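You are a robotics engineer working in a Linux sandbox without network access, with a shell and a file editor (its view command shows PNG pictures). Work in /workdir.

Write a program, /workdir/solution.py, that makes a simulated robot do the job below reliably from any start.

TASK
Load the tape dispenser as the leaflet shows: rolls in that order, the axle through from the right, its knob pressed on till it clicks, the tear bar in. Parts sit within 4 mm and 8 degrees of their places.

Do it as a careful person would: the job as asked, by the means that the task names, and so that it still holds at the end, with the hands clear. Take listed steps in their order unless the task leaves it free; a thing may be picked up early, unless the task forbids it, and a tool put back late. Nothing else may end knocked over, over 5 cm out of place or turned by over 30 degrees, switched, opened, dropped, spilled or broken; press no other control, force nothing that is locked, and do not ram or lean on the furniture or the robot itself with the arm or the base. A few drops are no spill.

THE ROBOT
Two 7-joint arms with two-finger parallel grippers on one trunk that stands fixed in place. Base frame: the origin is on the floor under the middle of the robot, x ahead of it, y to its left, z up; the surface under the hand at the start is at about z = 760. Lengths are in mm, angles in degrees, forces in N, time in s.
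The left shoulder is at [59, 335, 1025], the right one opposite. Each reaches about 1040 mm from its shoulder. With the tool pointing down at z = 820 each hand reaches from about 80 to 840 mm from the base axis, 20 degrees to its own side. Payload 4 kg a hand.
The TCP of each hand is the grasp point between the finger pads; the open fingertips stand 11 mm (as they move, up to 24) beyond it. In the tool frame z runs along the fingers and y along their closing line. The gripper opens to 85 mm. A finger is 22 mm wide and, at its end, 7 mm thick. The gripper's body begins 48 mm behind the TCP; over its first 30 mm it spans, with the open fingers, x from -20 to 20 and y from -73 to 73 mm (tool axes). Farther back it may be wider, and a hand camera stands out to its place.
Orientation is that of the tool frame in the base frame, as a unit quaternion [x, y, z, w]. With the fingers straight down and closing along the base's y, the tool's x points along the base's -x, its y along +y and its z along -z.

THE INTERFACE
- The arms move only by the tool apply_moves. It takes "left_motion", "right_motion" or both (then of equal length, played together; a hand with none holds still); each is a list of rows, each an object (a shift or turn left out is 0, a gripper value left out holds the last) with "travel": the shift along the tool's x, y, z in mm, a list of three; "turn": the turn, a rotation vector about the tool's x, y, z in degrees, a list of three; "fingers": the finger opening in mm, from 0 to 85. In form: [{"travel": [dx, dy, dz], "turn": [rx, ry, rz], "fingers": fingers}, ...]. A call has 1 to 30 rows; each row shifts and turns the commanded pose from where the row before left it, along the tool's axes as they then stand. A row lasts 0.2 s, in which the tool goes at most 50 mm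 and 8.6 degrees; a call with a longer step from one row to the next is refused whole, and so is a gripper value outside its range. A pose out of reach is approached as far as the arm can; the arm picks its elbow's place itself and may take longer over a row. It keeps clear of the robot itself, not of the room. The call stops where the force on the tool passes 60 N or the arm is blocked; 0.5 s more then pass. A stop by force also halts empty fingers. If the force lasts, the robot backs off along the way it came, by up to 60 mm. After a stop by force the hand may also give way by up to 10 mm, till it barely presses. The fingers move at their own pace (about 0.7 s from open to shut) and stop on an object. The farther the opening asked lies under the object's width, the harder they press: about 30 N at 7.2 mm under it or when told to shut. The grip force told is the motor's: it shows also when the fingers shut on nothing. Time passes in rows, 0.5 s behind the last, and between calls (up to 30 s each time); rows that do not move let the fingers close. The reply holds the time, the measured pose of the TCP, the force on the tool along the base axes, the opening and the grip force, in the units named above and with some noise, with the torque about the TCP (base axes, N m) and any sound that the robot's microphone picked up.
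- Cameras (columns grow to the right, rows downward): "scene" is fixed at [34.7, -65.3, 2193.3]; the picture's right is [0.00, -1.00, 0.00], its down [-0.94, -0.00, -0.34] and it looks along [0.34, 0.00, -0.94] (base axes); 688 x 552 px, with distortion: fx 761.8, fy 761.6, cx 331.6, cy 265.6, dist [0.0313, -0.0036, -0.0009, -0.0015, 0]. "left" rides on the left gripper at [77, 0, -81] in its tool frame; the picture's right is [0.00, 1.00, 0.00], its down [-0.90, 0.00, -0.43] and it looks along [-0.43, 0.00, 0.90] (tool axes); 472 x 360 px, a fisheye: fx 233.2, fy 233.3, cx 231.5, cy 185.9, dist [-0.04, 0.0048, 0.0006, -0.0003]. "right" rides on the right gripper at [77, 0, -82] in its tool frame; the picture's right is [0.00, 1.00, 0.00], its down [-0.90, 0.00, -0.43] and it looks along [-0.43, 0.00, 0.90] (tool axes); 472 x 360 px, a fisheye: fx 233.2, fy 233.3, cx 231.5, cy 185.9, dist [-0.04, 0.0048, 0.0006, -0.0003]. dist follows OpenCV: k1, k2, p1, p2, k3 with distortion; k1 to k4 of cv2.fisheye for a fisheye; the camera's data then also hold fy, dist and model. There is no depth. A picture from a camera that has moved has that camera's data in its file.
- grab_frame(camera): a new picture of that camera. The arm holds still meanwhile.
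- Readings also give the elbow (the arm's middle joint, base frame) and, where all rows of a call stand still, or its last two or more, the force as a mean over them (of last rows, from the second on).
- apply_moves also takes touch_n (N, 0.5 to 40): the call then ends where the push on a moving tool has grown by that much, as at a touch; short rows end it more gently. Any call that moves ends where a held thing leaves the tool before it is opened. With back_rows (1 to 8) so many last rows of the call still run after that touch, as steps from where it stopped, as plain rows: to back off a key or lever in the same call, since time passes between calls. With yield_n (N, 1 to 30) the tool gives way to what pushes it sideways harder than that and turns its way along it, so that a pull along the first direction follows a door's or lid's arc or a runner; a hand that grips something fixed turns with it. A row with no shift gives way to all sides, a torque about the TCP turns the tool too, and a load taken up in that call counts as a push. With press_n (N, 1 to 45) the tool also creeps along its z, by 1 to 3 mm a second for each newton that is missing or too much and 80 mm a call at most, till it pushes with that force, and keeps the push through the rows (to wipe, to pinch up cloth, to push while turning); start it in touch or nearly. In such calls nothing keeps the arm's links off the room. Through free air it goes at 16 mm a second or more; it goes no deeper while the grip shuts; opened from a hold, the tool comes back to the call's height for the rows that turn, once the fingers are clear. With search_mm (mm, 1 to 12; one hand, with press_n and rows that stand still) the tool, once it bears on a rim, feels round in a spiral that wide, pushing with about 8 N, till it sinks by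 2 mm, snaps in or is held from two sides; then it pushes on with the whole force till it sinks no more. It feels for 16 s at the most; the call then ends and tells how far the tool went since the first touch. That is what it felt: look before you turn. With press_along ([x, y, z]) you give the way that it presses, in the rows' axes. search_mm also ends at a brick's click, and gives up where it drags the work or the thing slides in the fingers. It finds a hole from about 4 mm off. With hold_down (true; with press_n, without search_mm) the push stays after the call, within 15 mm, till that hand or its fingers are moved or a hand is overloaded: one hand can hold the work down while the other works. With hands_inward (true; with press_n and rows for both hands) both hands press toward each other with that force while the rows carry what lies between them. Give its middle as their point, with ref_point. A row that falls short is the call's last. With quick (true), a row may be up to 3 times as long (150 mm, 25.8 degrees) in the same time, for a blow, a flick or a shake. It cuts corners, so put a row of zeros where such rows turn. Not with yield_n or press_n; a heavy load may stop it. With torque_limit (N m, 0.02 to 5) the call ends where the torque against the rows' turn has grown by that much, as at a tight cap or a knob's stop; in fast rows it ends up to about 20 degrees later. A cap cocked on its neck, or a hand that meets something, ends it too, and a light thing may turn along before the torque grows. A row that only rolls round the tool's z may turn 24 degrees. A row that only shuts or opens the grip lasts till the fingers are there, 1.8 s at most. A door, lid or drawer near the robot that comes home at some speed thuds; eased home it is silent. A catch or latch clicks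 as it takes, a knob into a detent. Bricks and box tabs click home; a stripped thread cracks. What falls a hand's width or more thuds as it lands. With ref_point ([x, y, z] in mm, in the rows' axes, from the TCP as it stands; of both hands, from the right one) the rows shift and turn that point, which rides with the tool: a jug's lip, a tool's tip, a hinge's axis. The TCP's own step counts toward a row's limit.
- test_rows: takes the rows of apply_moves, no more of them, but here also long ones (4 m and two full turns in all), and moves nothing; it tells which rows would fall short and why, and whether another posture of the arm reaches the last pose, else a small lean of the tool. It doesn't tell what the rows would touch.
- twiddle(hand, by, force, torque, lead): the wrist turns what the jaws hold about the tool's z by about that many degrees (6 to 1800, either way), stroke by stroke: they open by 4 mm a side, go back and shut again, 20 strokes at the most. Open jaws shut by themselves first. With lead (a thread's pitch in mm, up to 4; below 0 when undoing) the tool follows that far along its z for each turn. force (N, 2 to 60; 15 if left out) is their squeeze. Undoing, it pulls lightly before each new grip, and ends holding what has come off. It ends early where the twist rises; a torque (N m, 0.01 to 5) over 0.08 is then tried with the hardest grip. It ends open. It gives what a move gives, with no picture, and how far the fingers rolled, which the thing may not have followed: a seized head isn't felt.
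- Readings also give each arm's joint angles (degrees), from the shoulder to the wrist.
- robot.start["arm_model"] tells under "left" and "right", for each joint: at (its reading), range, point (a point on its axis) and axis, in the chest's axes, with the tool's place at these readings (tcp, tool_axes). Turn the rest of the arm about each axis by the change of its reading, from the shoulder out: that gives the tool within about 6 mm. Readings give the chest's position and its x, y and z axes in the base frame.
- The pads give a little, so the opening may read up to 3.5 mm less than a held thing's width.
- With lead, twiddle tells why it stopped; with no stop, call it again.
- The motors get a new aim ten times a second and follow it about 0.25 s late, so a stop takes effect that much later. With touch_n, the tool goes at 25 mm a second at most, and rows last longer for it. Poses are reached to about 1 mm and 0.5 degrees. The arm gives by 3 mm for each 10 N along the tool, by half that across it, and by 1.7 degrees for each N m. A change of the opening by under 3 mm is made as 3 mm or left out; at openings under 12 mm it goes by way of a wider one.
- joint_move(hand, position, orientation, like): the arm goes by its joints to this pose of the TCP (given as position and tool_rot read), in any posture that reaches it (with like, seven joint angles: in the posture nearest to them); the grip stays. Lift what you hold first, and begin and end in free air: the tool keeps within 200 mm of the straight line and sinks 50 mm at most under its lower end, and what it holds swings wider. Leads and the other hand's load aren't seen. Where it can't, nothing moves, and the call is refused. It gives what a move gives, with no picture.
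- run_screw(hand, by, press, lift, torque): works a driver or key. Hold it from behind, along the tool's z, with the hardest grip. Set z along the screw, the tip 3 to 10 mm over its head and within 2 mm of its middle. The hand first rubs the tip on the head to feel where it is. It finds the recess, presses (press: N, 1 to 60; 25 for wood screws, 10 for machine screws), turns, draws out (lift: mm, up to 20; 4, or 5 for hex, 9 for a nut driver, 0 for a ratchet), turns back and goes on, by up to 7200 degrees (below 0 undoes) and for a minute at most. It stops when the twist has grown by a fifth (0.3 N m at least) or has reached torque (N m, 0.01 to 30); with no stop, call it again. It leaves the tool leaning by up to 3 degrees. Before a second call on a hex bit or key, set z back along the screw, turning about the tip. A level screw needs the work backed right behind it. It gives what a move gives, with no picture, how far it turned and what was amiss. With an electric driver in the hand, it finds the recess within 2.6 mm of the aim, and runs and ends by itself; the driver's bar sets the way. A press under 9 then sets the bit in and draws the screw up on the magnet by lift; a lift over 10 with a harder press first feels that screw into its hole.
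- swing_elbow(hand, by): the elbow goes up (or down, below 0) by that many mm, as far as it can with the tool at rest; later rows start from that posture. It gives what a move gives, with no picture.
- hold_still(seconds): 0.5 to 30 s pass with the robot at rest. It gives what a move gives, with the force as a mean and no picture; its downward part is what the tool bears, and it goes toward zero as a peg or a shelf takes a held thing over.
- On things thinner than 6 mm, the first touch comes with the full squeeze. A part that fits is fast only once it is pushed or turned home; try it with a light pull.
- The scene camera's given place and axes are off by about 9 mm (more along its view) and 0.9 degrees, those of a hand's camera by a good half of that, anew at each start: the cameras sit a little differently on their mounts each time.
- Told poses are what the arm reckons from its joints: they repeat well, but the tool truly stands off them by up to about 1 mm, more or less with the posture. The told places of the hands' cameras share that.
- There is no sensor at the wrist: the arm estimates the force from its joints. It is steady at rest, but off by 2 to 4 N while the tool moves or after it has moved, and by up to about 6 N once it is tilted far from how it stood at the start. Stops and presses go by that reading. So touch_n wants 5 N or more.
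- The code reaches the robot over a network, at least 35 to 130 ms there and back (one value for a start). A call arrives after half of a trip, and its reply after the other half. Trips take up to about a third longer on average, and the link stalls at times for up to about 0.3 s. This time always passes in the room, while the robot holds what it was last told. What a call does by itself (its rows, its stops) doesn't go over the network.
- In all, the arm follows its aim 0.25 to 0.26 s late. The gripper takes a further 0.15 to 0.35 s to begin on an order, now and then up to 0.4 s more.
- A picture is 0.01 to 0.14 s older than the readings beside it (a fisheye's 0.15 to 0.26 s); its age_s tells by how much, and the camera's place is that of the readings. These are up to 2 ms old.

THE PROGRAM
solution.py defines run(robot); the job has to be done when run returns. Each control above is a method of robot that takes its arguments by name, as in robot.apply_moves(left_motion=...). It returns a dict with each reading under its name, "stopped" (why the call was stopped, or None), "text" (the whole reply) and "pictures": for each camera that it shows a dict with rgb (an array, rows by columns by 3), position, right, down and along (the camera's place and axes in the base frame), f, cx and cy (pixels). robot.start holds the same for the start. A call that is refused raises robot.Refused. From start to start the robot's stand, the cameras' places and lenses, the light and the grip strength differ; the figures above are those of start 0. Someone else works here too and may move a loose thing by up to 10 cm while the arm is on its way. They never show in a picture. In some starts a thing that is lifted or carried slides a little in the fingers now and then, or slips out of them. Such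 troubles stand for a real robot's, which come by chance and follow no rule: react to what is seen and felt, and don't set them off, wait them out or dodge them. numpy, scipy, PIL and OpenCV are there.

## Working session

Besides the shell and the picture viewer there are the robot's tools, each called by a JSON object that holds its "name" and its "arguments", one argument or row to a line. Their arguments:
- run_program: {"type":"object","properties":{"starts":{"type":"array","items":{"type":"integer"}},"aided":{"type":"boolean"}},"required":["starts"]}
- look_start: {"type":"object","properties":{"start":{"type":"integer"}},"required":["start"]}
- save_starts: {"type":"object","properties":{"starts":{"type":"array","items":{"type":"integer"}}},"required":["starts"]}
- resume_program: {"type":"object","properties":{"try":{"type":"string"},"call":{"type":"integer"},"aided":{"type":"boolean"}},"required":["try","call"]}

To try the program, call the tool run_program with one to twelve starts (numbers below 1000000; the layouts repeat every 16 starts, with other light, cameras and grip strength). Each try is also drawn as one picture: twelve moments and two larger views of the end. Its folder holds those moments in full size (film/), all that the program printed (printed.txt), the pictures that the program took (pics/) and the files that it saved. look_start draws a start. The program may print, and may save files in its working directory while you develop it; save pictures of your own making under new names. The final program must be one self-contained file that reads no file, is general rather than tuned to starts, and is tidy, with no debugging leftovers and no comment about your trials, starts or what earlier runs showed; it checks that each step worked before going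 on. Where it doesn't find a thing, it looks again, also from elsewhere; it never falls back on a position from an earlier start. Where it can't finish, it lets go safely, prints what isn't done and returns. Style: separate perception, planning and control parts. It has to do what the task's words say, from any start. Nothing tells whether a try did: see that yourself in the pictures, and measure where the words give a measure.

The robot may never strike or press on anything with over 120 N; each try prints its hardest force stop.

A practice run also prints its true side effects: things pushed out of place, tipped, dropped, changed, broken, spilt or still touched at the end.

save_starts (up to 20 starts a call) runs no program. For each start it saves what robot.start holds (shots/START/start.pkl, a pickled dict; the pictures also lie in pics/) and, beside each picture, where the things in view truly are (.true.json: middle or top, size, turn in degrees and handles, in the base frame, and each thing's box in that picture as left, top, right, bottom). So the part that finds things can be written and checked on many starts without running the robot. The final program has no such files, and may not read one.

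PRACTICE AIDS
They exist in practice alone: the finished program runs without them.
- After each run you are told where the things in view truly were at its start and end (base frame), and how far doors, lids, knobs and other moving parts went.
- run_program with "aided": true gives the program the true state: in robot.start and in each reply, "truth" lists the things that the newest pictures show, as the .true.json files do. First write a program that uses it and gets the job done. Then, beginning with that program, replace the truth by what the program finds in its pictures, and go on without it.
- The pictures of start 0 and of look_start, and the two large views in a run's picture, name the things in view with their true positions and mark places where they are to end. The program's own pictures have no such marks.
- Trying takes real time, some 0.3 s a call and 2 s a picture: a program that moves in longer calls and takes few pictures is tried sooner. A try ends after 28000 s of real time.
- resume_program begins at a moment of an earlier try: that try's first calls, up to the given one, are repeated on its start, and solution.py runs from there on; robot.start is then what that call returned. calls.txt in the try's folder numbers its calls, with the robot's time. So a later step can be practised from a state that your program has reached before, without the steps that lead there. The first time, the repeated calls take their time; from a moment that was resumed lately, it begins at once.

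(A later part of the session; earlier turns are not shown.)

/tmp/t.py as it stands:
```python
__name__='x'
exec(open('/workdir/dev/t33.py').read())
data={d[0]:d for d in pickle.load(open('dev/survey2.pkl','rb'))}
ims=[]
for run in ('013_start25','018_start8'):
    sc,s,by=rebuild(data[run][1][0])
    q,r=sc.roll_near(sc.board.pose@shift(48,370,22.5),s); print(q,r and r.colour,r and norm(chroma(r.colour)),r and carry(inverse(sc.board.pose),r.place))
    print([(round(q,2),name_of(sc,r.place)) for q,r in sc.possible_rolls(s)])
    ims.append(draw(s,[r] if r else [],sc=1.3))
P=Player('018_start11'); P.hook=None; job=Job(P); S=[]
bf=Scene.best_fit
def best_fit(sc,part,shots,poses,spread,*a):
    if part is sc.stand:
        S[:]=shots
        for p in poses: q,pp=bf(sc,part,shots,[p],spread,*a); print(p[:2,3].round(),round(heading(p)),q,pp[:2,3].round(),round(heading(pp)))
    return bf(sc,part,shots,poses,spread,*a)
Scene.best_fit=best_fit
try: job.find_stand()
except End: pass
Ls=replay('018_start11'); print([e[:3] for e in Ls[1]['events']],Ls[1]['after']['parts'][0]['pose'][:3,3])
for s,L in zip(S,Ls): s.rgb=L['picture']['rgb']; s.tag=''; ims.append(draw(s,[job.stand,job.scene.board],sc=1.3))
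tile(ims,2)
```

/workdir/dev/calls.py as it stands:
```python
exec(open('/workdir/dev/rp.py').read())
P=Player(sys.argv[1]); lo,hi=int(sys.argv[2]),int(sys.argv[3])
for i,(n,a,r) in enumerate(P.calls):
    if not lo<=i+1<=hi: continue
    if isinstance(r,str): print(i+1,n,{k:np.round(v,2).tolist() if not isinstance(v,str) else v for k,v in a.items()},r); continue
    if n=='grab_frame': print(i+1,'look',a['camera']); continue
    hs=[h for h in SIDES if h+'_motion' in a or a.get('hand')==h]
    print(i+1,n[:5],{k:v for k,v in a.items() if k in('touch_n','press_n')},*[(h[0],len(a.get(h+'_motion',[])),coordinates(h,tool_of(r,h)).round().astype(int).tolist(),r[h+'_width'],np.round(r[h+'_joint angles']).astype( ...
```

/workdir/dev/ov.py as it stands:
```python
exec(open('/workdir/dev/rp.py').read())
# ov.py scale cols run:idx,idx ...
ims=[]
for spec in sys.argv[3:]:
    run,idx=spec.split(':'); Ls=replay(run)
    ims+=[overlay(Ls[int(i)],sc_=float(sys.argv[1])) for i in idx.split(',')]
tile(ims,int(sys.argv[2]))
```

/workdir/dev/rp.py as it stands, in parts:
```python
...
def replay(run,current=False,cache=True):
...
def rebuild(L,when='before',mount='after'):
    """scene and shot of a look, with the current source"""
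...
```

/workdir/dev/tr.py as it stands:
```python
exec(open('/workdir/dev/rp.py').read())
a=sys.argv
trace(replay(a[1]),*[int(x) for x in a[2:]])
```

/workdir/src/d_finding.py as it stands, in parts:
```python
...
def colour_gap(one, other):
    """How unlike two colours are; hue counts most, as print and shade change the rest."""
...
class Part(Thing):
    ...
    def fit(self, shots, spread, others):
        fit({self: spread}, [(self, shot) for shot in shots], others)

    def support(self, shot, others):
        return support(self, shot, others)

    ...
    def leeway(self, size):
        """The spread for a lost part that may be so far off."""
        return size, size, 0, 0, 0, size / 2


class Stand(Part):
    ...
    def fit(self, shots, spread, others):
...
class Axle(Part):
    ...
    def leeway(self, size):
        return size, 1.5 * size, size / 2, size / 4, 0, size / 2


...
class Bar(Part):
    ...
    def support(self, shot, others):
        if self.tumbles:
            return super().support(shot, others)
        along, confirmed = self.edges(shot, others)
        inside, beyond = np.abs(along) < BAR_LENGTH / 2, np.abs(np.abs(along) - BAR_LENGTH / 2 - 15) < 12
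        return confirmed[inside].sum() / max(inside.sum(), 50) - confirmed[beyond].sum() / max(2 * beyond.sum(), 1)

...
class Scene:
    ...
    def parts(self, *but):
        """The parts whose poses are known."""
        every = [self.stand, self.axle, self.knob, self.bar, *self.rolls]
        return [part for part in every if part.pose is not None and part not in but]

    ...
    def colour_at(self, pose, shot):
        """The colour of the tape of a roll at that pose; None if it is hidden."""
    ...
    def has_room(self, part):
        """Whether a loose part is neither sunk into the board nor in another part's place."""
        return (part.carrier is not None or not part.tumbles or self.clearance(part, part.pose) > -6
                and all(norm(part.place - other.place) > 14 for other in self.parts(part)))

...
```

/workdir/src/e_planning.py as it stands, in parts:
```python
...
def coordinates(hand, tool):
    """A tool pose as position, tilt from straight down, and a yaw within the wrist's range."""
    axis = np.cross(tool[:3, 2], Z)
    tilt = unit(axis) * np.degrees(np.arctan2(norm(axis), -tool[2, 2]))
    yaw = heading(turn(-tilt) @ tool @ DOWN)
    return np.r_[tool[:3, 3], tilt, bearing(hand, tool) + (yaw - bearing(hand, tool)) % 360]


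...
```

{"name": "run_program", "arguments": {
  "starts": [1,18,4,2]
}}

```text
start 1: the program ran to its end; ended at 349 s after 192 calls; force stops 0; side effects: none; picture: runs/025_start1/film.png
truly, at the start (base frame, mm): teal tape roll middle [574.0, 194.0, 794.0], turned 0.0 degrees; yellow tape roll middle [463.0, 98.0, 794.0], turned 0.0 degrees; purple tape roll middle [464.0, 146.0, 794.0], turned 0.0 degrees; red tape roll middle [464.0, 242.0, 794.0], turned 0.0 degrees; green tape roll middle [574.0, 146.0, 794.0], turned 0.0 degrees; orange tape roll middle [464.0, 194.0, 794.0], turned 0.0 degrees; blue tape roll middle [574.0, 242.0, 794.0], turned 0.0 degrees; wooden axle middle [463.0, -340.0, 796.0], turned 0.0 degrees; tear bar middle [450.0, -100.0, 783.0], turned -90.0 degrees; red axle knob middle [464.0, 40.0, 785.0], turned 180.0 degrees; black tape roll middle [464.0, 290.0, 794.0], turned 0.0 degrees; pink tape roll middle [574.0, 290.0, 794.0], turned 0.0 degrees; tape dispenser leaflet middle [732.0, 300.0, 893.0], turned -90.0 degrees; tape stand middle [557.0, -60.0, 799.0], turned -90.0 degrees; tape project board middle [525.0, -80.0, 776.0], turned -90.0 degrees; green marker middle [725.0, -90.0, 789.0], turned -179.0 degrees
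truly, at the end (base frame, mm): teal tape roll middle [568.0, 3.0, 808.0], turned 0.0 degrees; yellow tape roll middle [568.0, -18.0, 808.0], turned 0.0 degrees; purple tape roll middle [568.0, -39.0, 807.0], turned 0.0 degrees; red tape roll middle [568.0, -60.0, 808.0], turned 0.0 degrees; green tape roll middle [568.0, -81.0, 808.0], turned 0.0 degrees; orange tape roll middle [568.0, -102.0, 807.0], turned 0.0 degrees; blue tape roll middle [571.0, -122.0, 808.0], turned 0.0 degrees; wooden axle middle [570.0, -66.0, 807.0], turned 180.0 degrees; tear bar middle [524.0, -59.0, 811.0], turned -90.0 degrees; red axle knob middle [570.0, 47.0, 807.0], turned 0.0 degrees; black tape roll middle [464.0, 290.0, 794.0], turned 0.0 degrees; pink tape roll middle [574.0, 290.0, 794.0], turned 0.0 degrees; tape dispenser leaflet middle [732.0, 300.0, 893.0], turned -90.0 degrees; striped paper tape middle [795.0, -627.0, 767.0], turned -90.0 degrees
the knob: DROPPED at row 5
The dispenser is loaded.

start 18: the program ran to its end; ended at 304 s after 143 calls; force stops 0; side effects: none; picture: runs/025_start18/film.png
truly, at the start (base frame, mm): teal tape roll middle [723.0, 44.0, 794.0], turned 0.0 degrees; yellow tape roll middle [613.0, -52.0, 794.0], turned 0.0 degrees; purple tape roll middle [613.0, -4.0, 794.0], turned 0.0 degrees; red tape roll middle [613.0, 92.0, 794.0], turned 0.0 degrees; green tape roll middle [723.0, -4.0, 794.0], turned 0.0 degrees; orange tape roll middle [613.0, 44.0, 794.0], turned 0.0 degrees; blue tape roll middle [723.0, 92.0, 794.0], turned 0.0 degrees; wooden axle middle [613.0, -491.0, 796.0], turned 0.0 degrees; tear bar middle [600.0, -250.0, 783.0], turned -90.0 degrees; red axle knob middle [614.0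, -110.0, 785.0], turned 180.0 degrees; black tape roll middle [614.0, 140.0, 794.0], turned 0.0 degrees; pink tape roll middle [724.0, 140.0, 794.0], turned 0.0 degrees; tape project board middle [675.0, -230.0, 776.0], turned -90.0 degrees; tape stand middle [707.0, -210.0, 799.0], turned -90.0 degrees
truly, at the end (base frame, mm): teal tape roll middle [725.0, 67.0, 787.0], turned -102.0 degrees; yellow tape roll middle [613.0, -52.0, 794.0], turned 0.0 degrees; purple tape roll middle [613.0, -4.0, 794.0], turned 0.0 degrees; red tape roll middle [613.0, 92.0, 794.0], turned 0.0 degrees; green tape roll middle [723.0, -4.0, 794.0], turned 0.0 degrees; orange tape roll middle [613.0, 44.0, 794.0], turned 0.0 degrees; blue tape roll middle [724.0, 95.0, 794.0], turned -50.0 degrees; wooden axle middle [613.0, -491.0, 796.0], turned 0.0 degrees; tear bar middle [600.0, -250.0, 783.0], turned -90.0 degrees; red axle knob middle [614.0, -110.0, 785.0], turned 180.0 degrees
roll 1: DROPPED at row 2
roll 1: the roll is not where it was
roll 1: the roll is not where it was
roll 1: the roll is not where it was
roll 1: the roll is not where it was
roll 1: the roll is not where it was
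roll 1: the roll is not where it was
roll 1: the roll is not where it was
roll 1: the roll is not where it was
roll 1: the roll is not where it was
Not done: roll 1, roll 2, roll 3, roll 4, roll 5, roll 6, roll 7, the check of the rolls, the axle, the knob, the tear bar, the final check, the spare rolls

start 4: the program ran to its end; ended at 1453 s after 660 calls; force stops 0; side effects: none; picture: runs/025_start4/film.png
truly, at the start (base frame, mm): teal tape roll middle [724.0, 194.0, 794.0], turned 0.0 degrees; yellow tape roll middle [613.0, 98.0, 794.0], turned 0.0 degrees; purple tape roll middle [614.0, 146.0, 794.0], turned 0.0 degrees; red tape roll middle [614.0, 242.0, 794.0], turned 0.0 degrees; green tape roll middle [724.0, 146.0, 794.0], turned 0.0 degrees; orange tape roll middle [614.0, 194.0, 794.0], turned 0.0 degrees; blue tape roll middle [724.0, 242.0, 794.0], turned 0.0 degrees; wooden axle middle [613.0, -341.0, 796.0], turned 0.0 degrees; tear bar middle [600.0, -100.0, 783.0], turned -90.0 degrees; red axle knob middle [614.0, 40.0, 785.0], turned 180.0 degrees; tape project board middle [675.0, -80.0, 776.0], turned -90.0 degrees; tape stand middle [707.0, -60.0, 799.0], turned -90.0 degrees; black tape roll middle [614.0, 290.0, 794.0], turned 0.0 degrees; pink tape roll middle [724.0, 290.0, 794.0], turned 0.0 degrees; green marker middle [875.0, -90.0, 789.0], turned -179.0 degrees; blue marker middle [893.0, -89.0, 790.0], turned 0.0 degrees
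truly, at the end (base frame, mm): teal tape roll middle [720.0, 3.0, 808.0], turned 0.0 degrees; yellow tape roll middle [721.0, -18.0, 808.0], turned 0.0 degrees; purple tape roll middle [722.0, -38.0, 808.0], turned 0.0 degrees; red tape roll middle [718.0, -59.0, 808.0], turned 0.0 degrees; green tape roll middle [720.0, -80.0, 808.0], turned 0.0 degrees; orange tape roll middle [722.0, -101.0, 808.0], turned 0.0 degrees; blue tape roll middle [718.0, -123.0, 807.0], turned 0.0 degrees; wooden axle middle [720.0, -65.0, 807.0], turned -180.0 degrees; tear bar middle [600.0, -100.0, 783.0], turned -90.0 degrees; red axle knob middle [839.0, 53.0, 774.0], turned -21.0 degrees; black tape roll middle [614.0, 290.0, 794.0], turned 0.0 degrees; pink tape roll middle [724.0, 290.0, 794.0], turned 0.0 degrees
truly, parts that move: tuck flap of the marker box turns from 0 (shut) to 90 (open) degrees: 94 at the start, 94 to 94 on the way, 94 at the end; lid of the marker box turns from 0 (shut) to 180 (open) degrees: 74 at the start, 74 to 74 on the way, 74 at the end; quilt page of the glue book turns from 0 (shut) to 180 (open) degrees: -0 at the start, -0 to -0 on the way, -0 at the end; third page of the glue book turns from 0 (shut) to 180 (open) degrees: -0 at the start, -0 to -0 on the way, -0 at the end
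the axle: DROPPED at row 2
the knob: DROPPED at row 5
the knob: the knob is not found
the knob: the knob is not found
the knob: the knob is not found
the knob: the knob is not where it was
the knob: the knob is not where it was
the knob: the knob is not where it was
the knob: the knob is not where it was
the knob: the knob is not where it was
the knob: the knob is not where it was
Not done: the knob, the tear bar, the final check, the spare rolls

start 2: the program ran to its end; ended at 484 s after 243 calls; force stops 0; side effects: none; picture: runs/025_start2/film.png
truly, at the start (base frame, mm): teal tape roll middle [723.0, 44.0, 794.0], turned 0.0 degrees; yellow tape roll middle [613.0, -52.0, 794.0], turned 0.0 degrees; purple tape roll middle [613.0, -4.0, 794.0], turned 0.0 degrees; red tape roll middle [613.0, 92.0, 794.0], turned 0.0 degrees; green tape roll middle [723.0, -4.0, 794.0], turned 0.0 degrees; orange tape roll middle [613.0, 44.0, 794.0], turned 0.0 degrees; blue tape roll middle [723.0, 92.0, 794.0], turned 0.0 degrees; wooden axle middle [613.0, -491.0, 796.0], turned 0.0 degrees; tear bar middle [600.0, -250.0, 783.0], turned -90.0 degrees; red axle knob middle [614.0, -110.0, 785.0], turned 180.0 degrees; black tape roll middle [614.0, 140.0, 794.0], turned 0.0 degrees; pink tape roll middle [724.0, 140.0, 794.0], turned 0.0 degrees; tape project board middle [675.0, -230.0, 776.0], turned -90.0 degrees; tape stand middle [707.0, -210.0, 799.0], turned -90.0 degrees; tape dispenser leaflet middle [882.0, 150.0, 893.0], turned -90.0 degrees
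truly, at the end (base frame, mm): teal tape roll middle [723.0, -149.0, 808.0], turned 179.0 degrees; yellow tape roll middle [725.0, -170.0, 808.0], turned -2.0 degrees; purple tape roll middle [722.0, -191.0, 808.0], turned -2.0 degrees; red tape roll middle [722.0, -212.0, 808.0], turned 179.0 degrees; green tape roll middle [720.0, -232.0, 807.0], turned 178.0 degrees; orange tape roll middle [720.0, -253.0, 807.0], turned -2.0 degrees; blue tape roll middle [719.0, -274.0, 808.0], turned 178.0 degrees; wooden axle middle [722.0, -218.0, 807.0], turned -2.0 degrees; tear bar middle [677.0, -210.0, 811.0], turned -92.0 degrees; red axle knob middle [726.0, -105.0, 807.0], turned -2.0 degrees
roll 5: DROPPED at row 0
the axle: DROPPED at row 8
the knob: DROPPED at row 2
the knob: the fingers have missed the knob
the knob: the knob lies the other way round
The dispenser is loaded.
```

```bash
cd /workdir; timeout 560 python3 dev/tr.py 025_start18 13 40 > /tmp/t18.txt 2>&1; cut -c1-330 /tmp/t18.txt; python3 dev/calls.py 025_start18 1 70 | grep -A1 -B1 swing | cut -c1-170 | head -30
```

```text
13 #37 97s r aim_at<pick<pick<fetch<LR | roll4 0.78 [1.7, 0.3, 0.5] | #39 8  r:d[0.2, -0.0, -0.5] F[-2, 0, 1] | "roll 1: DROPPED at row 2"
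14 #43 108s r view_board<recover<pick<pick<fetch<LR | knob 0.79 [1.1, 0.4, -1.1, 0.8, 0.1, 0.9] | roll1 0.84 [0.5, -0.9, -0.1, -1.4, 0.0, -0.0] | roll2 0.83 [0.4, -0.5, -0.4, -0.8, -0.0, -1.1] | roll3 0.79 [0.7, -0.5, 1.5, -1.1, -0.0, 0.1] | roll5 0.79 [0.4, -1.2, 0.8, -1.1, -0.0, -0.5] | roll6 0.66 [2.5, 2.8, 2.4, -4.4, -0.0, 3
15 #46 117s l examine<recover<pick<pick<fetch<LR | #48 left  
16 #49 123s l examine<recover<pick<pick<fetch<LR | 
17 #51 126s l examine<recover<pick<pick<fetch<LR | roll4 0.80 [0.2, -2.2, 0.9, 8.0, -0.2, -8.4] | roll4 0.81 [725, 67, 787]
18 #53 130s l aim_at<pick<pick<fetch<LR | roll4 0.00  | "roll 1: the roll is not where it was"
19 #55 135s l view_board<recover<pick<pick<fetch<LR | knob 0.78 [-0.1, 0.9, 0.4, 1.9, 0.0, 0.9] | roll0 0.98 [-0.1, -0.2, -0.6, -0.6, -0.0, 0.1] | roll1 0.89 [-0.9, -1.1, 0.4, 1.2, 0.0, 0.2] | roll2 0.86 [-0.7, -1.6, 0.0, -0.2, -0.0, 0.1] | roll3 0.86 [-0.8, -0.7, 1.0, 1.4, 0.0, 0.2] | roll5 0.83 [-0.9, -1.3, 0.2, 1.1, 0.0, 0.5]
20 #58 141s l examine<recover<pick<pick<fetch<LR | 
21 #60 144s l examine<recover<pick<pick<fetch<LR | #62 left  
22 #63 149s l examine<recover<pick<pick<fetch<LR | roll4 0.85 [0.4, 0.6, -0.6, 1.0, 0.0, 2.9] | roll4 0.86 [725, 67, 787]
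23 #65 154s l aim_at<pick<pick<fetch<LR | roll4 0.00  | "roll 1: the roll is not where it was"
24 #67 158s l view_board<recover<pick<pick<fetch<LR | knob 0.78 [-0.4, 0.8, 0.2, 1.3, 0.1, 1.7] | roll0 0.97 [0.1, -0.2, -1.2, -1.0, 0.0, -0.3] | roll1 0.88 [-0.8, -1.3, -0.0, 1.2, -0.0, -0.2] | roll2 0.84 [-0.6, -1.8, -0.4, -0.1, -0.0, -0.3] | roll3 0.84 [-0.8, -1.1, 0.2, 1.9, 0.0, 0.4] | roll5 0.86 [-1.7, -1.4, 1.2, 0.4, 0.0, 
25 #70 164s l examine<recover<pick<pick<fetch<LR | 
26 #72 168s l examine<recover<pick<pick<fetch<LR | 
27 #74 171s l examine<recover<pick<pick<fetch<LR | roll4 0.91 [0.2, -2.5, 1.0, 2.1, 0.1, 1.7] | roll4 0.91 [725, 67, 787]
28 #76 175s l aim_at<pick<pick<fetch<LR | roll4 0.00  | "roll 1: the roll is not where it was"
29 #78 179s l view_board<recover<pick<pick<fetch<LR | knob 0.78 [-0.2, 0.7, 0.1, 1.2, 0.0, 1.3] | roll0 0.98 [0.1, -0.3, -0.2, -0.3, 0.0, -0.0] | roll1 0.87 [-0.8, -1.0, 0.2, 1.4, 0.0, -0.1] | roll2 0.87 [-0.6, -1.6, -0.3, 0.1, -0.0, -0.1] | roll3 0.85 [-0.7, -0.7, 0.7, 1.9, 0.0, 0.4] | roll5 0.88 [-1.1, -1.3, 0.6, 0.9, 0.0, 0.2
30 #80 184s l examine<recover<pick<pick<fetch<LR | 
31 #82 187s l examine<recover<pick<pick<fetch<LR | 
32 #84 190s l examine<recover<pick<pick<fetch<LR | roll4 0.81 [0.3, 0.3, -0.6, 2.2, 0.1, 4.3] | roll4 0.81 [724, 66, 788]
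33 #86 194s l aim_at<pick<pick<fetch<LR | roll4 0.00  | "roll 1: the roll is not where it was"
34 #88 198s l view_board<recover<pick<pick<fetch<LR | knob 0.79 [-0.5, 0.4, 0.6, 1.6, 0.0, 0.6] | roll0 0.97 [-0.1, -0.3, -0.7, -0.4, 0.0, -0.2] | roll1 0.87 [-1.2, -1.3, 0.8, 0.8, -0.0, -0.2] | roll2 0.84 [-0.9, -1.8, 0.1, -0.8, -0.0, -0.4] | roll3 0.86 [-1.1, -0.7, 1.2, 1.1, 0.0, 0.2] | roll5 0.90 [-0.7, -2.0, 0.0, 0.7, 0.0, 0
35 #91 204s l examine<recover<pick<pick<fetch<LR | 
36 #93 207s l examine<recover<pick<pick<fetch<LR | #95 left  
37 #96 212s l examine<recover<pick<pick<fetch<LR | roll4 0.90 [2.0, 1.5, 0.4, 1.3, 0.0, 0.4] | roll4 0.90 [725, 67, 787]
38 #98 217s l aim_at<pick<pick<fetch<LR | roll4 0.00  | "roll 1: the roll is not where it was"
39 #100 221s l view_board<recover<pick<pick<fetch<LR | knob 0.78 [-0.2, 0.1, 0.2, 1.0, 0.1, 1.5] | roll0 0.98 [0.0, -0.7, -0.7, -0.8, -0.0, 0.1] | roll1 0.87 [-0.9, -1.6, 0.5, 0.9, -0.0, -0.4] | roll2 0.84 [-0.6, -1.9, 0.1, 0.1, 0.0, 0.2] | roll3 0.82 [-0.8, -1.3, 0.7, 2.3, 0.0, 0.4] | roll5 0.89 [-0.8, -2.1, 0.1, 0.7, 0.0, 0.7]
10 apply {} ('r', 15, [705, -187, 886, 1, -3, 0, 90], 85.1, [31, 60, 53, 52, -45, 81, -81]) 
11 swing {} ('r', 0, [704, -188, 886, 1, -3, 0, 90], 85.1, [20, 54, 21, 52, -18, 74, -93]) 
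12 look right
--
16 apply {} ('l', 15, [676, -158, 870, -16, -18, 0, 90], 85.1, [24, 65, -45, 47, 48, 57, 32]) 
17 swing {} ('l', 0, [676, -158, 871, -15, -18, 0, 90], 85.1, [34, 59, -10, 48, 10, 50, 47]) 
18 look left
--
47 apply {} ('l', 13, [651, 62, 862, 0, -30, 0, 180], 85.1, [63, 52, 56, 92, -53, 33, 10]) 
48 swing {} ('l', 0, [651, 62, 862, 0, -30, 0, 180], 85.1, [45, 43, 22, 91, 1, 22, -32]) 
49 look left
--
56 apply {} ('l', 10, [702, 95, 889, -2, -6, 0, 110], 60.4, [7, 60, -41, 47, 36, 76, 34]) 
57 swing {} ('l', 0, [702, 95, 889, -2, -6, 0, 110], 60.4, [15, 56, -13, 47, 11, 72, 45]) 
58 look left
--
61 apply {} ('l', 11, [699, 49, 891, -5, -11, 0, 250], 60.4, [40, 56, 43, 56, -39, 68, -74]) 
62 swing {} ('l', 0, [699, 48, 891, -4, -11, 0, 250], 60.4, [31, 52, 18, 55, -16, 62, -86]) 
63 look left
--
68 apply {} ('l', 10, [702, 93, 897, -2, -6, 0, 110], 60.4, [5, 62, -50, 46, 44, 80, 31]) 
69 swing {} ('l', 0, [701, 93, 897, -2, -6, 0, 110], 60.4, [14, 56, -19, 47, 16, 73, 42]) 
70 look left
```

```bash
cd /workdir; timeout 560 python3 dev/ov.py 1.2 3 025_start18:17,18,23,28,33,38; python3 - <<'E'
exec(open('/workdir/dev/rp.py').read())
Ls=replay('025_start18')
for L in Ls:
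    if L['stack'].startswith('aim_at') and L['i']>14:
        sc,s,by=rebuild(L,'before'); r=by['roll4']
        r.fit([s],r.leeway(4),sc.parts(r))
        c=sc.colour_at(r.pose,s)
        print(L['i'],L['hand'],coordinates(L['hand'],L['tool']).round(),round(r.support(s,sc.parts(r)),2),sc.has_room(r),c if c is None else (np.round(c,2),np.round([colour_gap(c,o.colour) for o in sc.rolls],2)),np.round(r.colour,2))
E
```

```text
18 left [728. 109. 845. -36.   2.   0. 262.] 0.32 True None [-0.99 -0.06  0.11]
23 left [727. 106. 846. -34.   2.   0. 264.] 0.29 True None [-0.99 -0.06  0.11]
28 left [728. 108. 844. -36.   3.   0. 266.] 0.34 True None [-0.99 -0.06  0.11]
33 left [725. 105. 847. -33.   1.   0. 266.] 0.16 True None [-0.99 -0.06  0.11]
38 left [726. 110. 844. -37.   1.   0. 266.] 0.36 True None [-0.99 -0.06  0.11]
43 left [726. 108. 845. -35.   2.   0. 264.] 0.38 True None [-0.99 -0.06  0.11]
48 left [724. 108. 843. -37.  -1.   0. 263.] 0.32 True None [-0.99 -0.06  0.11]
53 left [724. 108. 844. -36.  -1.   0. 265.] 0.37 True None [-0.99 -0.06  0.11]
58 left [728. 106. 846. -35.   3.   0. 265.] 0.03 True None [-0.99 -0.06  0.11]
```

View /workdir/view/a.png

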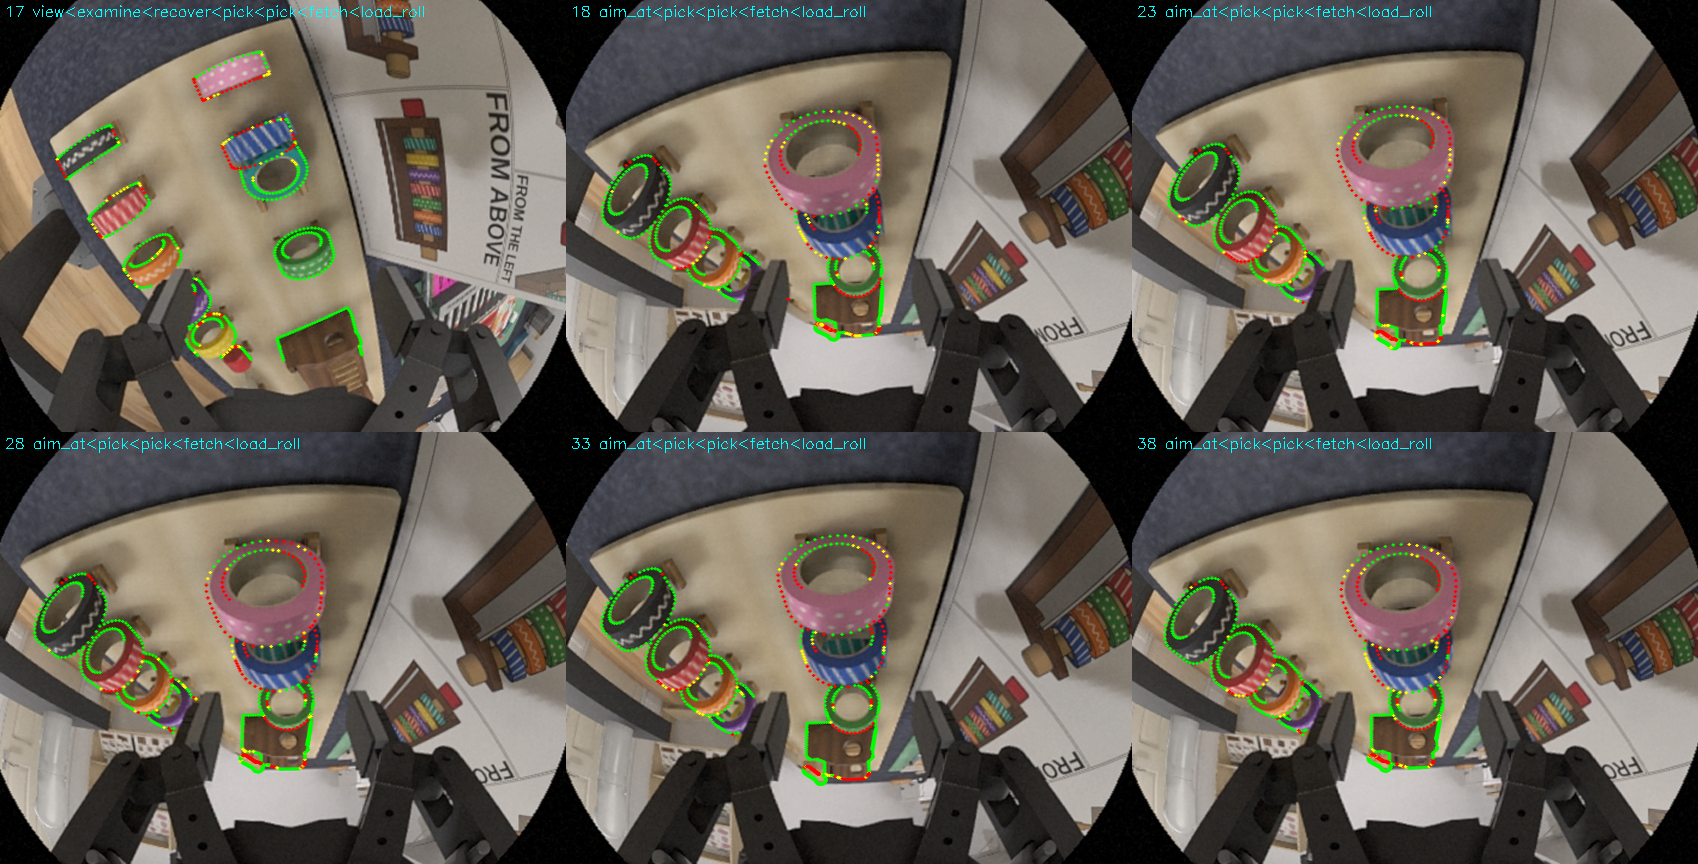

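```bash
cd /workdir; timeout 570 python3 dev/tr.py 025_start4 > runs/025_start4/trace.txt 2>&1; grep -E "knob" runs/025_start4/trace.txt | grep -v "view_board<recover.*| knob 0.00.*knob 0.00" | sed -E 's/\| (roll|tear bar|axle)[^|]*//g; s/<pick<pick<fetch<press_knob//' | cut -c1-150 | awk 'NR<=70'
```

```text
11 #31 70s r view_board<read_order | knob 0.76 [614, 39, 786] | knob 0.74 [614, 40, 786] | knob 0.72 [614, 39, 786] | knob 0.78 [0.2, -1.2, 10.7] | kn
44 #151 284s l aim_at | knob 0.79 [-1.2, 1.7, 3.0] | #153 8  l:d[-0.4, 0.2, -0.7] F[0, 1, 0] | #155   thudl:d[-0.1, -0.3, -0.3] F[-1, 0, 0] | "the kno
45 #157 297s l view_board<recover | knob 0.75 [840, 53, 776] | knob 0.72 [829, 56, 792] | #159 left  
46 #160 305s l examine<recover | 
47 #162 308s l examine<recover | #164 left  
48 #165 313s l examine<recover | knob 0.48 [0.3, -0.8, -0.1, -0.4, -0.5, -4.3] | knob 0.48 [840, 52, 776]
49 #168 323s r view_board<recover | knob 0.80 [840, 51, 777] | knob 0.79 [837, 50, 783]
50 #171 333s l examine<recover | 
51 #173 336s l examine<recover | 
52 #175 340s l examine<recover | knob 0.35 [-1.3, -0.1, -1.8, -6.3, 0.2, 7.2] | knob 0.49 [840, 52, 777]
53 #177 344s l view_board<recover | knob 0.74 [844, 47, 774] | knob 0.73 [845, 46, 774]
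54 #179 348s l examine<recover | 
55 #181 351s l examine<recover | 
56 #183 354s l examine<recover | knob 0.35 [0.7, 5.3, -3.9, 8.8, 2.0, -16.3] | knob 0.47 [840, 52, 776]
57 #186 363s r view_board<recover | knob 0.66 [842, 54, 773] | knob 0.70 [835, 48, 782]
58 #189 373s l examine<recover | 
59 #191 376s l examine<recover | 
60 #193 379s l examine<recover | knob 0.47 [-1.5, -8.4, -6.5, -14.1, -1.0, 20.4] | knob 0.47 [841, 52, 774]
61 #196 387s r view_board<recover | knob 0.30 [705, -86, 848] | knob 0.00 
63 #201 396s l view_board<recover | knob 0.54 [841, 51, 776] | knob 0.51 [838, 52, 786]
64 #204 406s r view_board<recover | knob 0.61 [842, 54, 771] | knob 0.64 [940, -223, 791]
65 #207 416s l view_board<recover | knob 0.30 [843, 48, 769] | knob 0.33 [837, 56, 781]
66 #210 423s r view_board<recover | knob 0.73 [842, 57, 768] | knob 0.62 [836, 42, 786]
67 #213 435s l examine<recover | 
68 #215 438s l examine<recover | #217 left  
69 #218 443s l examine<recover | knob 0.45 [-0.3, 5.5, 7.9, -5.5, -0.5, 5.2] | knob 0.46 [841, 53, 776]
70 #221 453s r view_board<recover | knob 0.52 [958, -233, 771] | knob 0.48 [945, -233, 787]
71 #223 457s r view_board<recover | knob 0.47 [955, -316, 771] | knob 0.46 [946, -320, 783]
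72 #225 462s r examine<recover | 
73 #227 465s r examine<recover | 
74 #229 468s r examine<recover | knob 0.23 [-2.3, -3.4, -1.1, 3.7, 1.3, -9.6] | knob 0.27 [947, -233, 777] | "the knob: the knob is not found"
75 #232 477s l view_board<recover | knob 0.74 [838, 53, 779] | knob 0.63 [829, 56, 793]
76 #234 482s l examine<recover | 
77 #236 485s l examine<recover | 
78 #238 489s l examine<recover | knob 0.45 [-2.7, 0.5, -1.7, 7.4, 0.1, -1.4] | knob 0.48 [840, 52, 777]
79 #241 497s r view_board<recover | knob 0.73 [839, 51, 777] | knob 0.76 [834, 47, 786]
80 #244 507s l examine<recover | 
81 #246 510s l examine<recover | 
82 #248 513s l examine<recover | knob 0.32 [-6.8, -6.4, 2.8, 15.8, 0.9, -2.9] | knob 0.47 [839, 53, 780]
83 #250 517s l view_board<recover | knob 0.57 [841, 50, 775] | knob 0.63 [842, 49, 776]
84 #253 524s r view_board<recover | knob 0.68 [843, 55, 772] | knob 0.74 [836, 48, 780]
85 #256 533s l examine<recover | 
86 #258 536s l examine<recover | 
87 #260 539s l examine<recover | knob 0.45 [-0.4, -5.8, -0.2, -11.5, -0.5, 14.0] | knob 0.49 [841, 53, 776]
88 #263 548s r view_board<recover | knob 0.38 [705, -87, 848] | knob 0.00 
90 #268 556s l view_board<recover | knob 0.56 [840, 51, 775] | knob 0.54 [841, 51, 773]
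91 #271 566s r view_board<recover | knob 0.62 [952, -240, 773] | knob 0.68 [939, -222, 789] | #273 right  
92 #274 573s r examine<recover | 
93 #276 576s r examine<recover | 
94 #278 579s r examine<recover | knob 0.22 [-1.5, -0.7, 1.2, 1.5, 0.6, -1.8] | knob 0.30 [938, -211, 792]
95 #281 586s l view_board<recover | knob 0.30 [842, 46, 769] | knob 0.31 [840, 52, 775]
96 #284 594s r view_board<recover | knob 0.64 [838, 50, 778] | knob 0.71 [840, 52, 772]
97 #287 605s l examine<recover | #289 left  
98 #290 610s l examine<recover | 
99 #292 614s l examine<recover | knob 0.47 [0.0, 1.6, 3.8, -11.7, -0.1, 7.2] | knob 0.50 [840, 52, 776]
100 #295 622s r view_board<recover | knob 0.48 [956, -235, 774] | knob 0.47 [943, -312, 787]
101 #297 626s r view_board<recover | knob 0.41 [951, -229, 774] | knob 0.46 [944, -242, 783]
102 #300 636s l examine<recover | 
103 #302 639s l examine<recover | 
104 #304 642s l examine<recover | knob 0.35 [-0.2, 2.8, -2.2, 10.8, 0.1, -5.6] | knob 0.52 [840, 53, 776] | "the knob: the knob is not found"
105 #306 646s l view_board<recover | knob 0.69 [842, 52, 773] | knob 0.67 [833, 55, 785] | #308 left  
106 #309 654s l examine<recover | 
107 #311 657s l examine<recover | 
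108 #313 660s l examine<recover | knob 0.39 [0.9, 1.0, 1.4, -14.9, -0.2, 1.7] | knob 0.44 [841, 52, 773]
109 #316 669s r view_board<recover | knob 0.67 [839, 50, 773] | knob 0.68 [834, 48, 781]
110 #319 680s l examine<recover | 
111 #321 683s l examine<recover | 
112 #323 686s l examine<recover | knob 0.43 [1.1, -8.0, 4.6, 10.3, -0.2, -8.6] | knob 0.49 [840, 52, 777]
113 #325 690s l view_board<recover | knob 0.66 [844, 47, 774] | knob 0.72 [843, 48, 776]
114 #327 704s l examine<recover | 
```

```bash
cd /workdir; grep -n "aim_at" runs/025_start4/trace.txt | tail -7 | cut -c1-170; sed -n '/^def knob_shape/,/^def /p;/^KNOB/p;/^RED/p' src/b_shapes.py; grep -n "^[A-Z_, ]* = " src/b_shapes.py | cut -c1-170; timeout 500 python3 dev/ov.py 1.0 3 025_start4:46,47,48,$(grep "aim_at" runs/025_start4/trace.txt | tail -3 | cut -d' ' -f1 | paste -sd,)
```

```text
45:44 #151 284s l aim_at<pick<pick<fetch<press_knob | knob 0.79 [-1.2, 1.7, 3.0] | #153 8  l:d[-0.4, 0.2, -0.7] F[0, 1, 0] | #155   thudl:d[-0.1, -0.3, -0.3] F[-1, 0, 0] 
140:139 #389 849s l aim_at<pick<pick<fetch<press_knob | knob 0.21 [-0.3, 0.2, -2.7] | "the knob: the knob is not where it was"
173:172 #473 1034s l aim_at<pick<pick<fetch<press_knob | knob 0.22 [0.3, -0.5, -2.7] | "the knob: the knob is not where it was"
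185:184 #501 1098s l aim_at<pick<pick<fetch<press_knob | knob 0.29 [-0.3, 1.9, -3.5] | "the knob: the knob is not where it was"
213:212 #569 1252s l aim_at<pick<pick<fetch<press_knob | knob 0.22 [-1.6, -7.6, 8.7] | "the knob: the knob is not where it was"
246:245 #648 1430s l aim_at<pick<pick<fetch<press_knob | knob 0.25 [0.1, 0.3, -1.7] | "the knob: the knob is not where it was"
251:250 #659 1449s l aim_at<pick<pick<fetch<press_knob | knob 0.29 [-0.5, 1.4, -2.8] | "the knob: the knob is not where it was" | "ne: the knob, the tear bar, the final c
RED = (3.0, -3.0, 0.0)
KNOB_COLOUR = np.array([0.05, -0.9, -0.6])
KNOB_DIAMETER, KNOB_LENGTH, CHAMFER = 28.0, 22.0, 2.2
KNOB_SEAT = shift(y=HEAD_TO_KNOB) @ AXLE_SEAT
def knob_shape():
    """Its bore opens toward -y."""
    half = KNOB_LENGTH / 2
    return [cylinder(KNOB_DIAMETER, (-half, half - CHAMFER), RED),
            cylinder(KNOB_DIAMETER - 2 * CHAMFER, (half - 2 * CHAMFER, half), RED)]


def bar_shape():
12:    SPACING = 3.0
75:DARK_WOOD = (1.5, -4.0, -1.5)
76:LIGHT_WOOD = (2.0, 3.0, 0.0)
77:AXLE_WOOD = (12.0, 0.0, -12.0)
78:PALE_WOOD = (2.0, 1.0, -1.0)
79:RED = (3.0, -3.0, 0.0)
80:METAL = (-5.0, 0.0, 6.0)
81:BLACK = (-1.5, -1.0, 0.0)
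82:GREY = (2.0, 2.0, 2.0)
83:PRINT = (-0.5, -1.0, -1.0)
84:BOARD_COLOUR = np.array([0.17, 0.05, -0.22])
85:AXLE_COLOUR = np.array([-0.13, -0.3, -0.48])
86:KNOB_COLOUR = np.array([0.05, -0.9, -0.6])
87:PAPER_ON_BOARD = 0.3 - BOARD_COLOUR
88:STAND_ON_BOARD = np.array([-0.65, -0.85, -0.9])
90:ROLL_DIAMETER, ROLL_BORE, ROLL_WIDTH = 45.0, 32.0, 15.0
91:HEAD_DIAMETER, HEAD_LENGTH, SHAFT_LENGTH, PEG_LENGTH = 28.0, 24.0, 192.0, 11.0
92:KNOB_DIAMETER, KNOB_LENGTH, CHAMFER = 28.0, 22.0, 2.2
93:BAR_THICKNESS, BAR_LENGTH, BAR_HEIGHT = 4.0, 182.5, 24.0
94:STAND_END, WALL_THICKNESS, WALL_TOP = 95.5, 12.0, 55.0
95:SLOT_COUNT, SLOT_PITCH = 7, 20.85
96:SLOT_YS = ((SLOT_COUNT - 1) / 2 - np.arange(SLOT_COUNT)) * SLOT_PITCH
97:HOLE_X, HOLE_Z = 13.0, 36.0
98:GROOVE_X, GROOVE_FLOOR, GROOVE_TOP = -32.4, 28.0, 46.7
99:GROOVE_DEPTH = GROOVE_TOP - GROOVE_FLOOR
100:SURFACE, BOARD_SIZE, BOARD_THICKNESS, CRADLE_HEIGHT = 760.0, (210.0, 800.0), 11.5, 24.8
101:PRINT_SCALE, LEAFLET_SLOPE, LEAFLET_GAP = 0.6, 60.0, 8.0
102:PAD_WIDTH, PAD_LENGTH = 22.0, 37.5
105:ROLL_SEATS = [shift(HOLE_X, y, HOLE_Z + 0.5) for y in SLOT_YS]
106:AXLE_SEAT = shift(HOLE_X, -STAND_END - HEAD_LENGTH / 2, HOLE_Z)
107:HEAD_TO_KNOB = HEAD_LENGTH / 2 + SHAFT_LENGTH + KNOB_LENGTH / 2
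108:KNOB_SEAT = shift(y=HEAD_TO_KNOB) @ AXLE_SEAT
109:BAR_SEAT = shift(GROOVE_X, 0, GROOVE_FLOOR + BAR_HEIGHT / 2)
```

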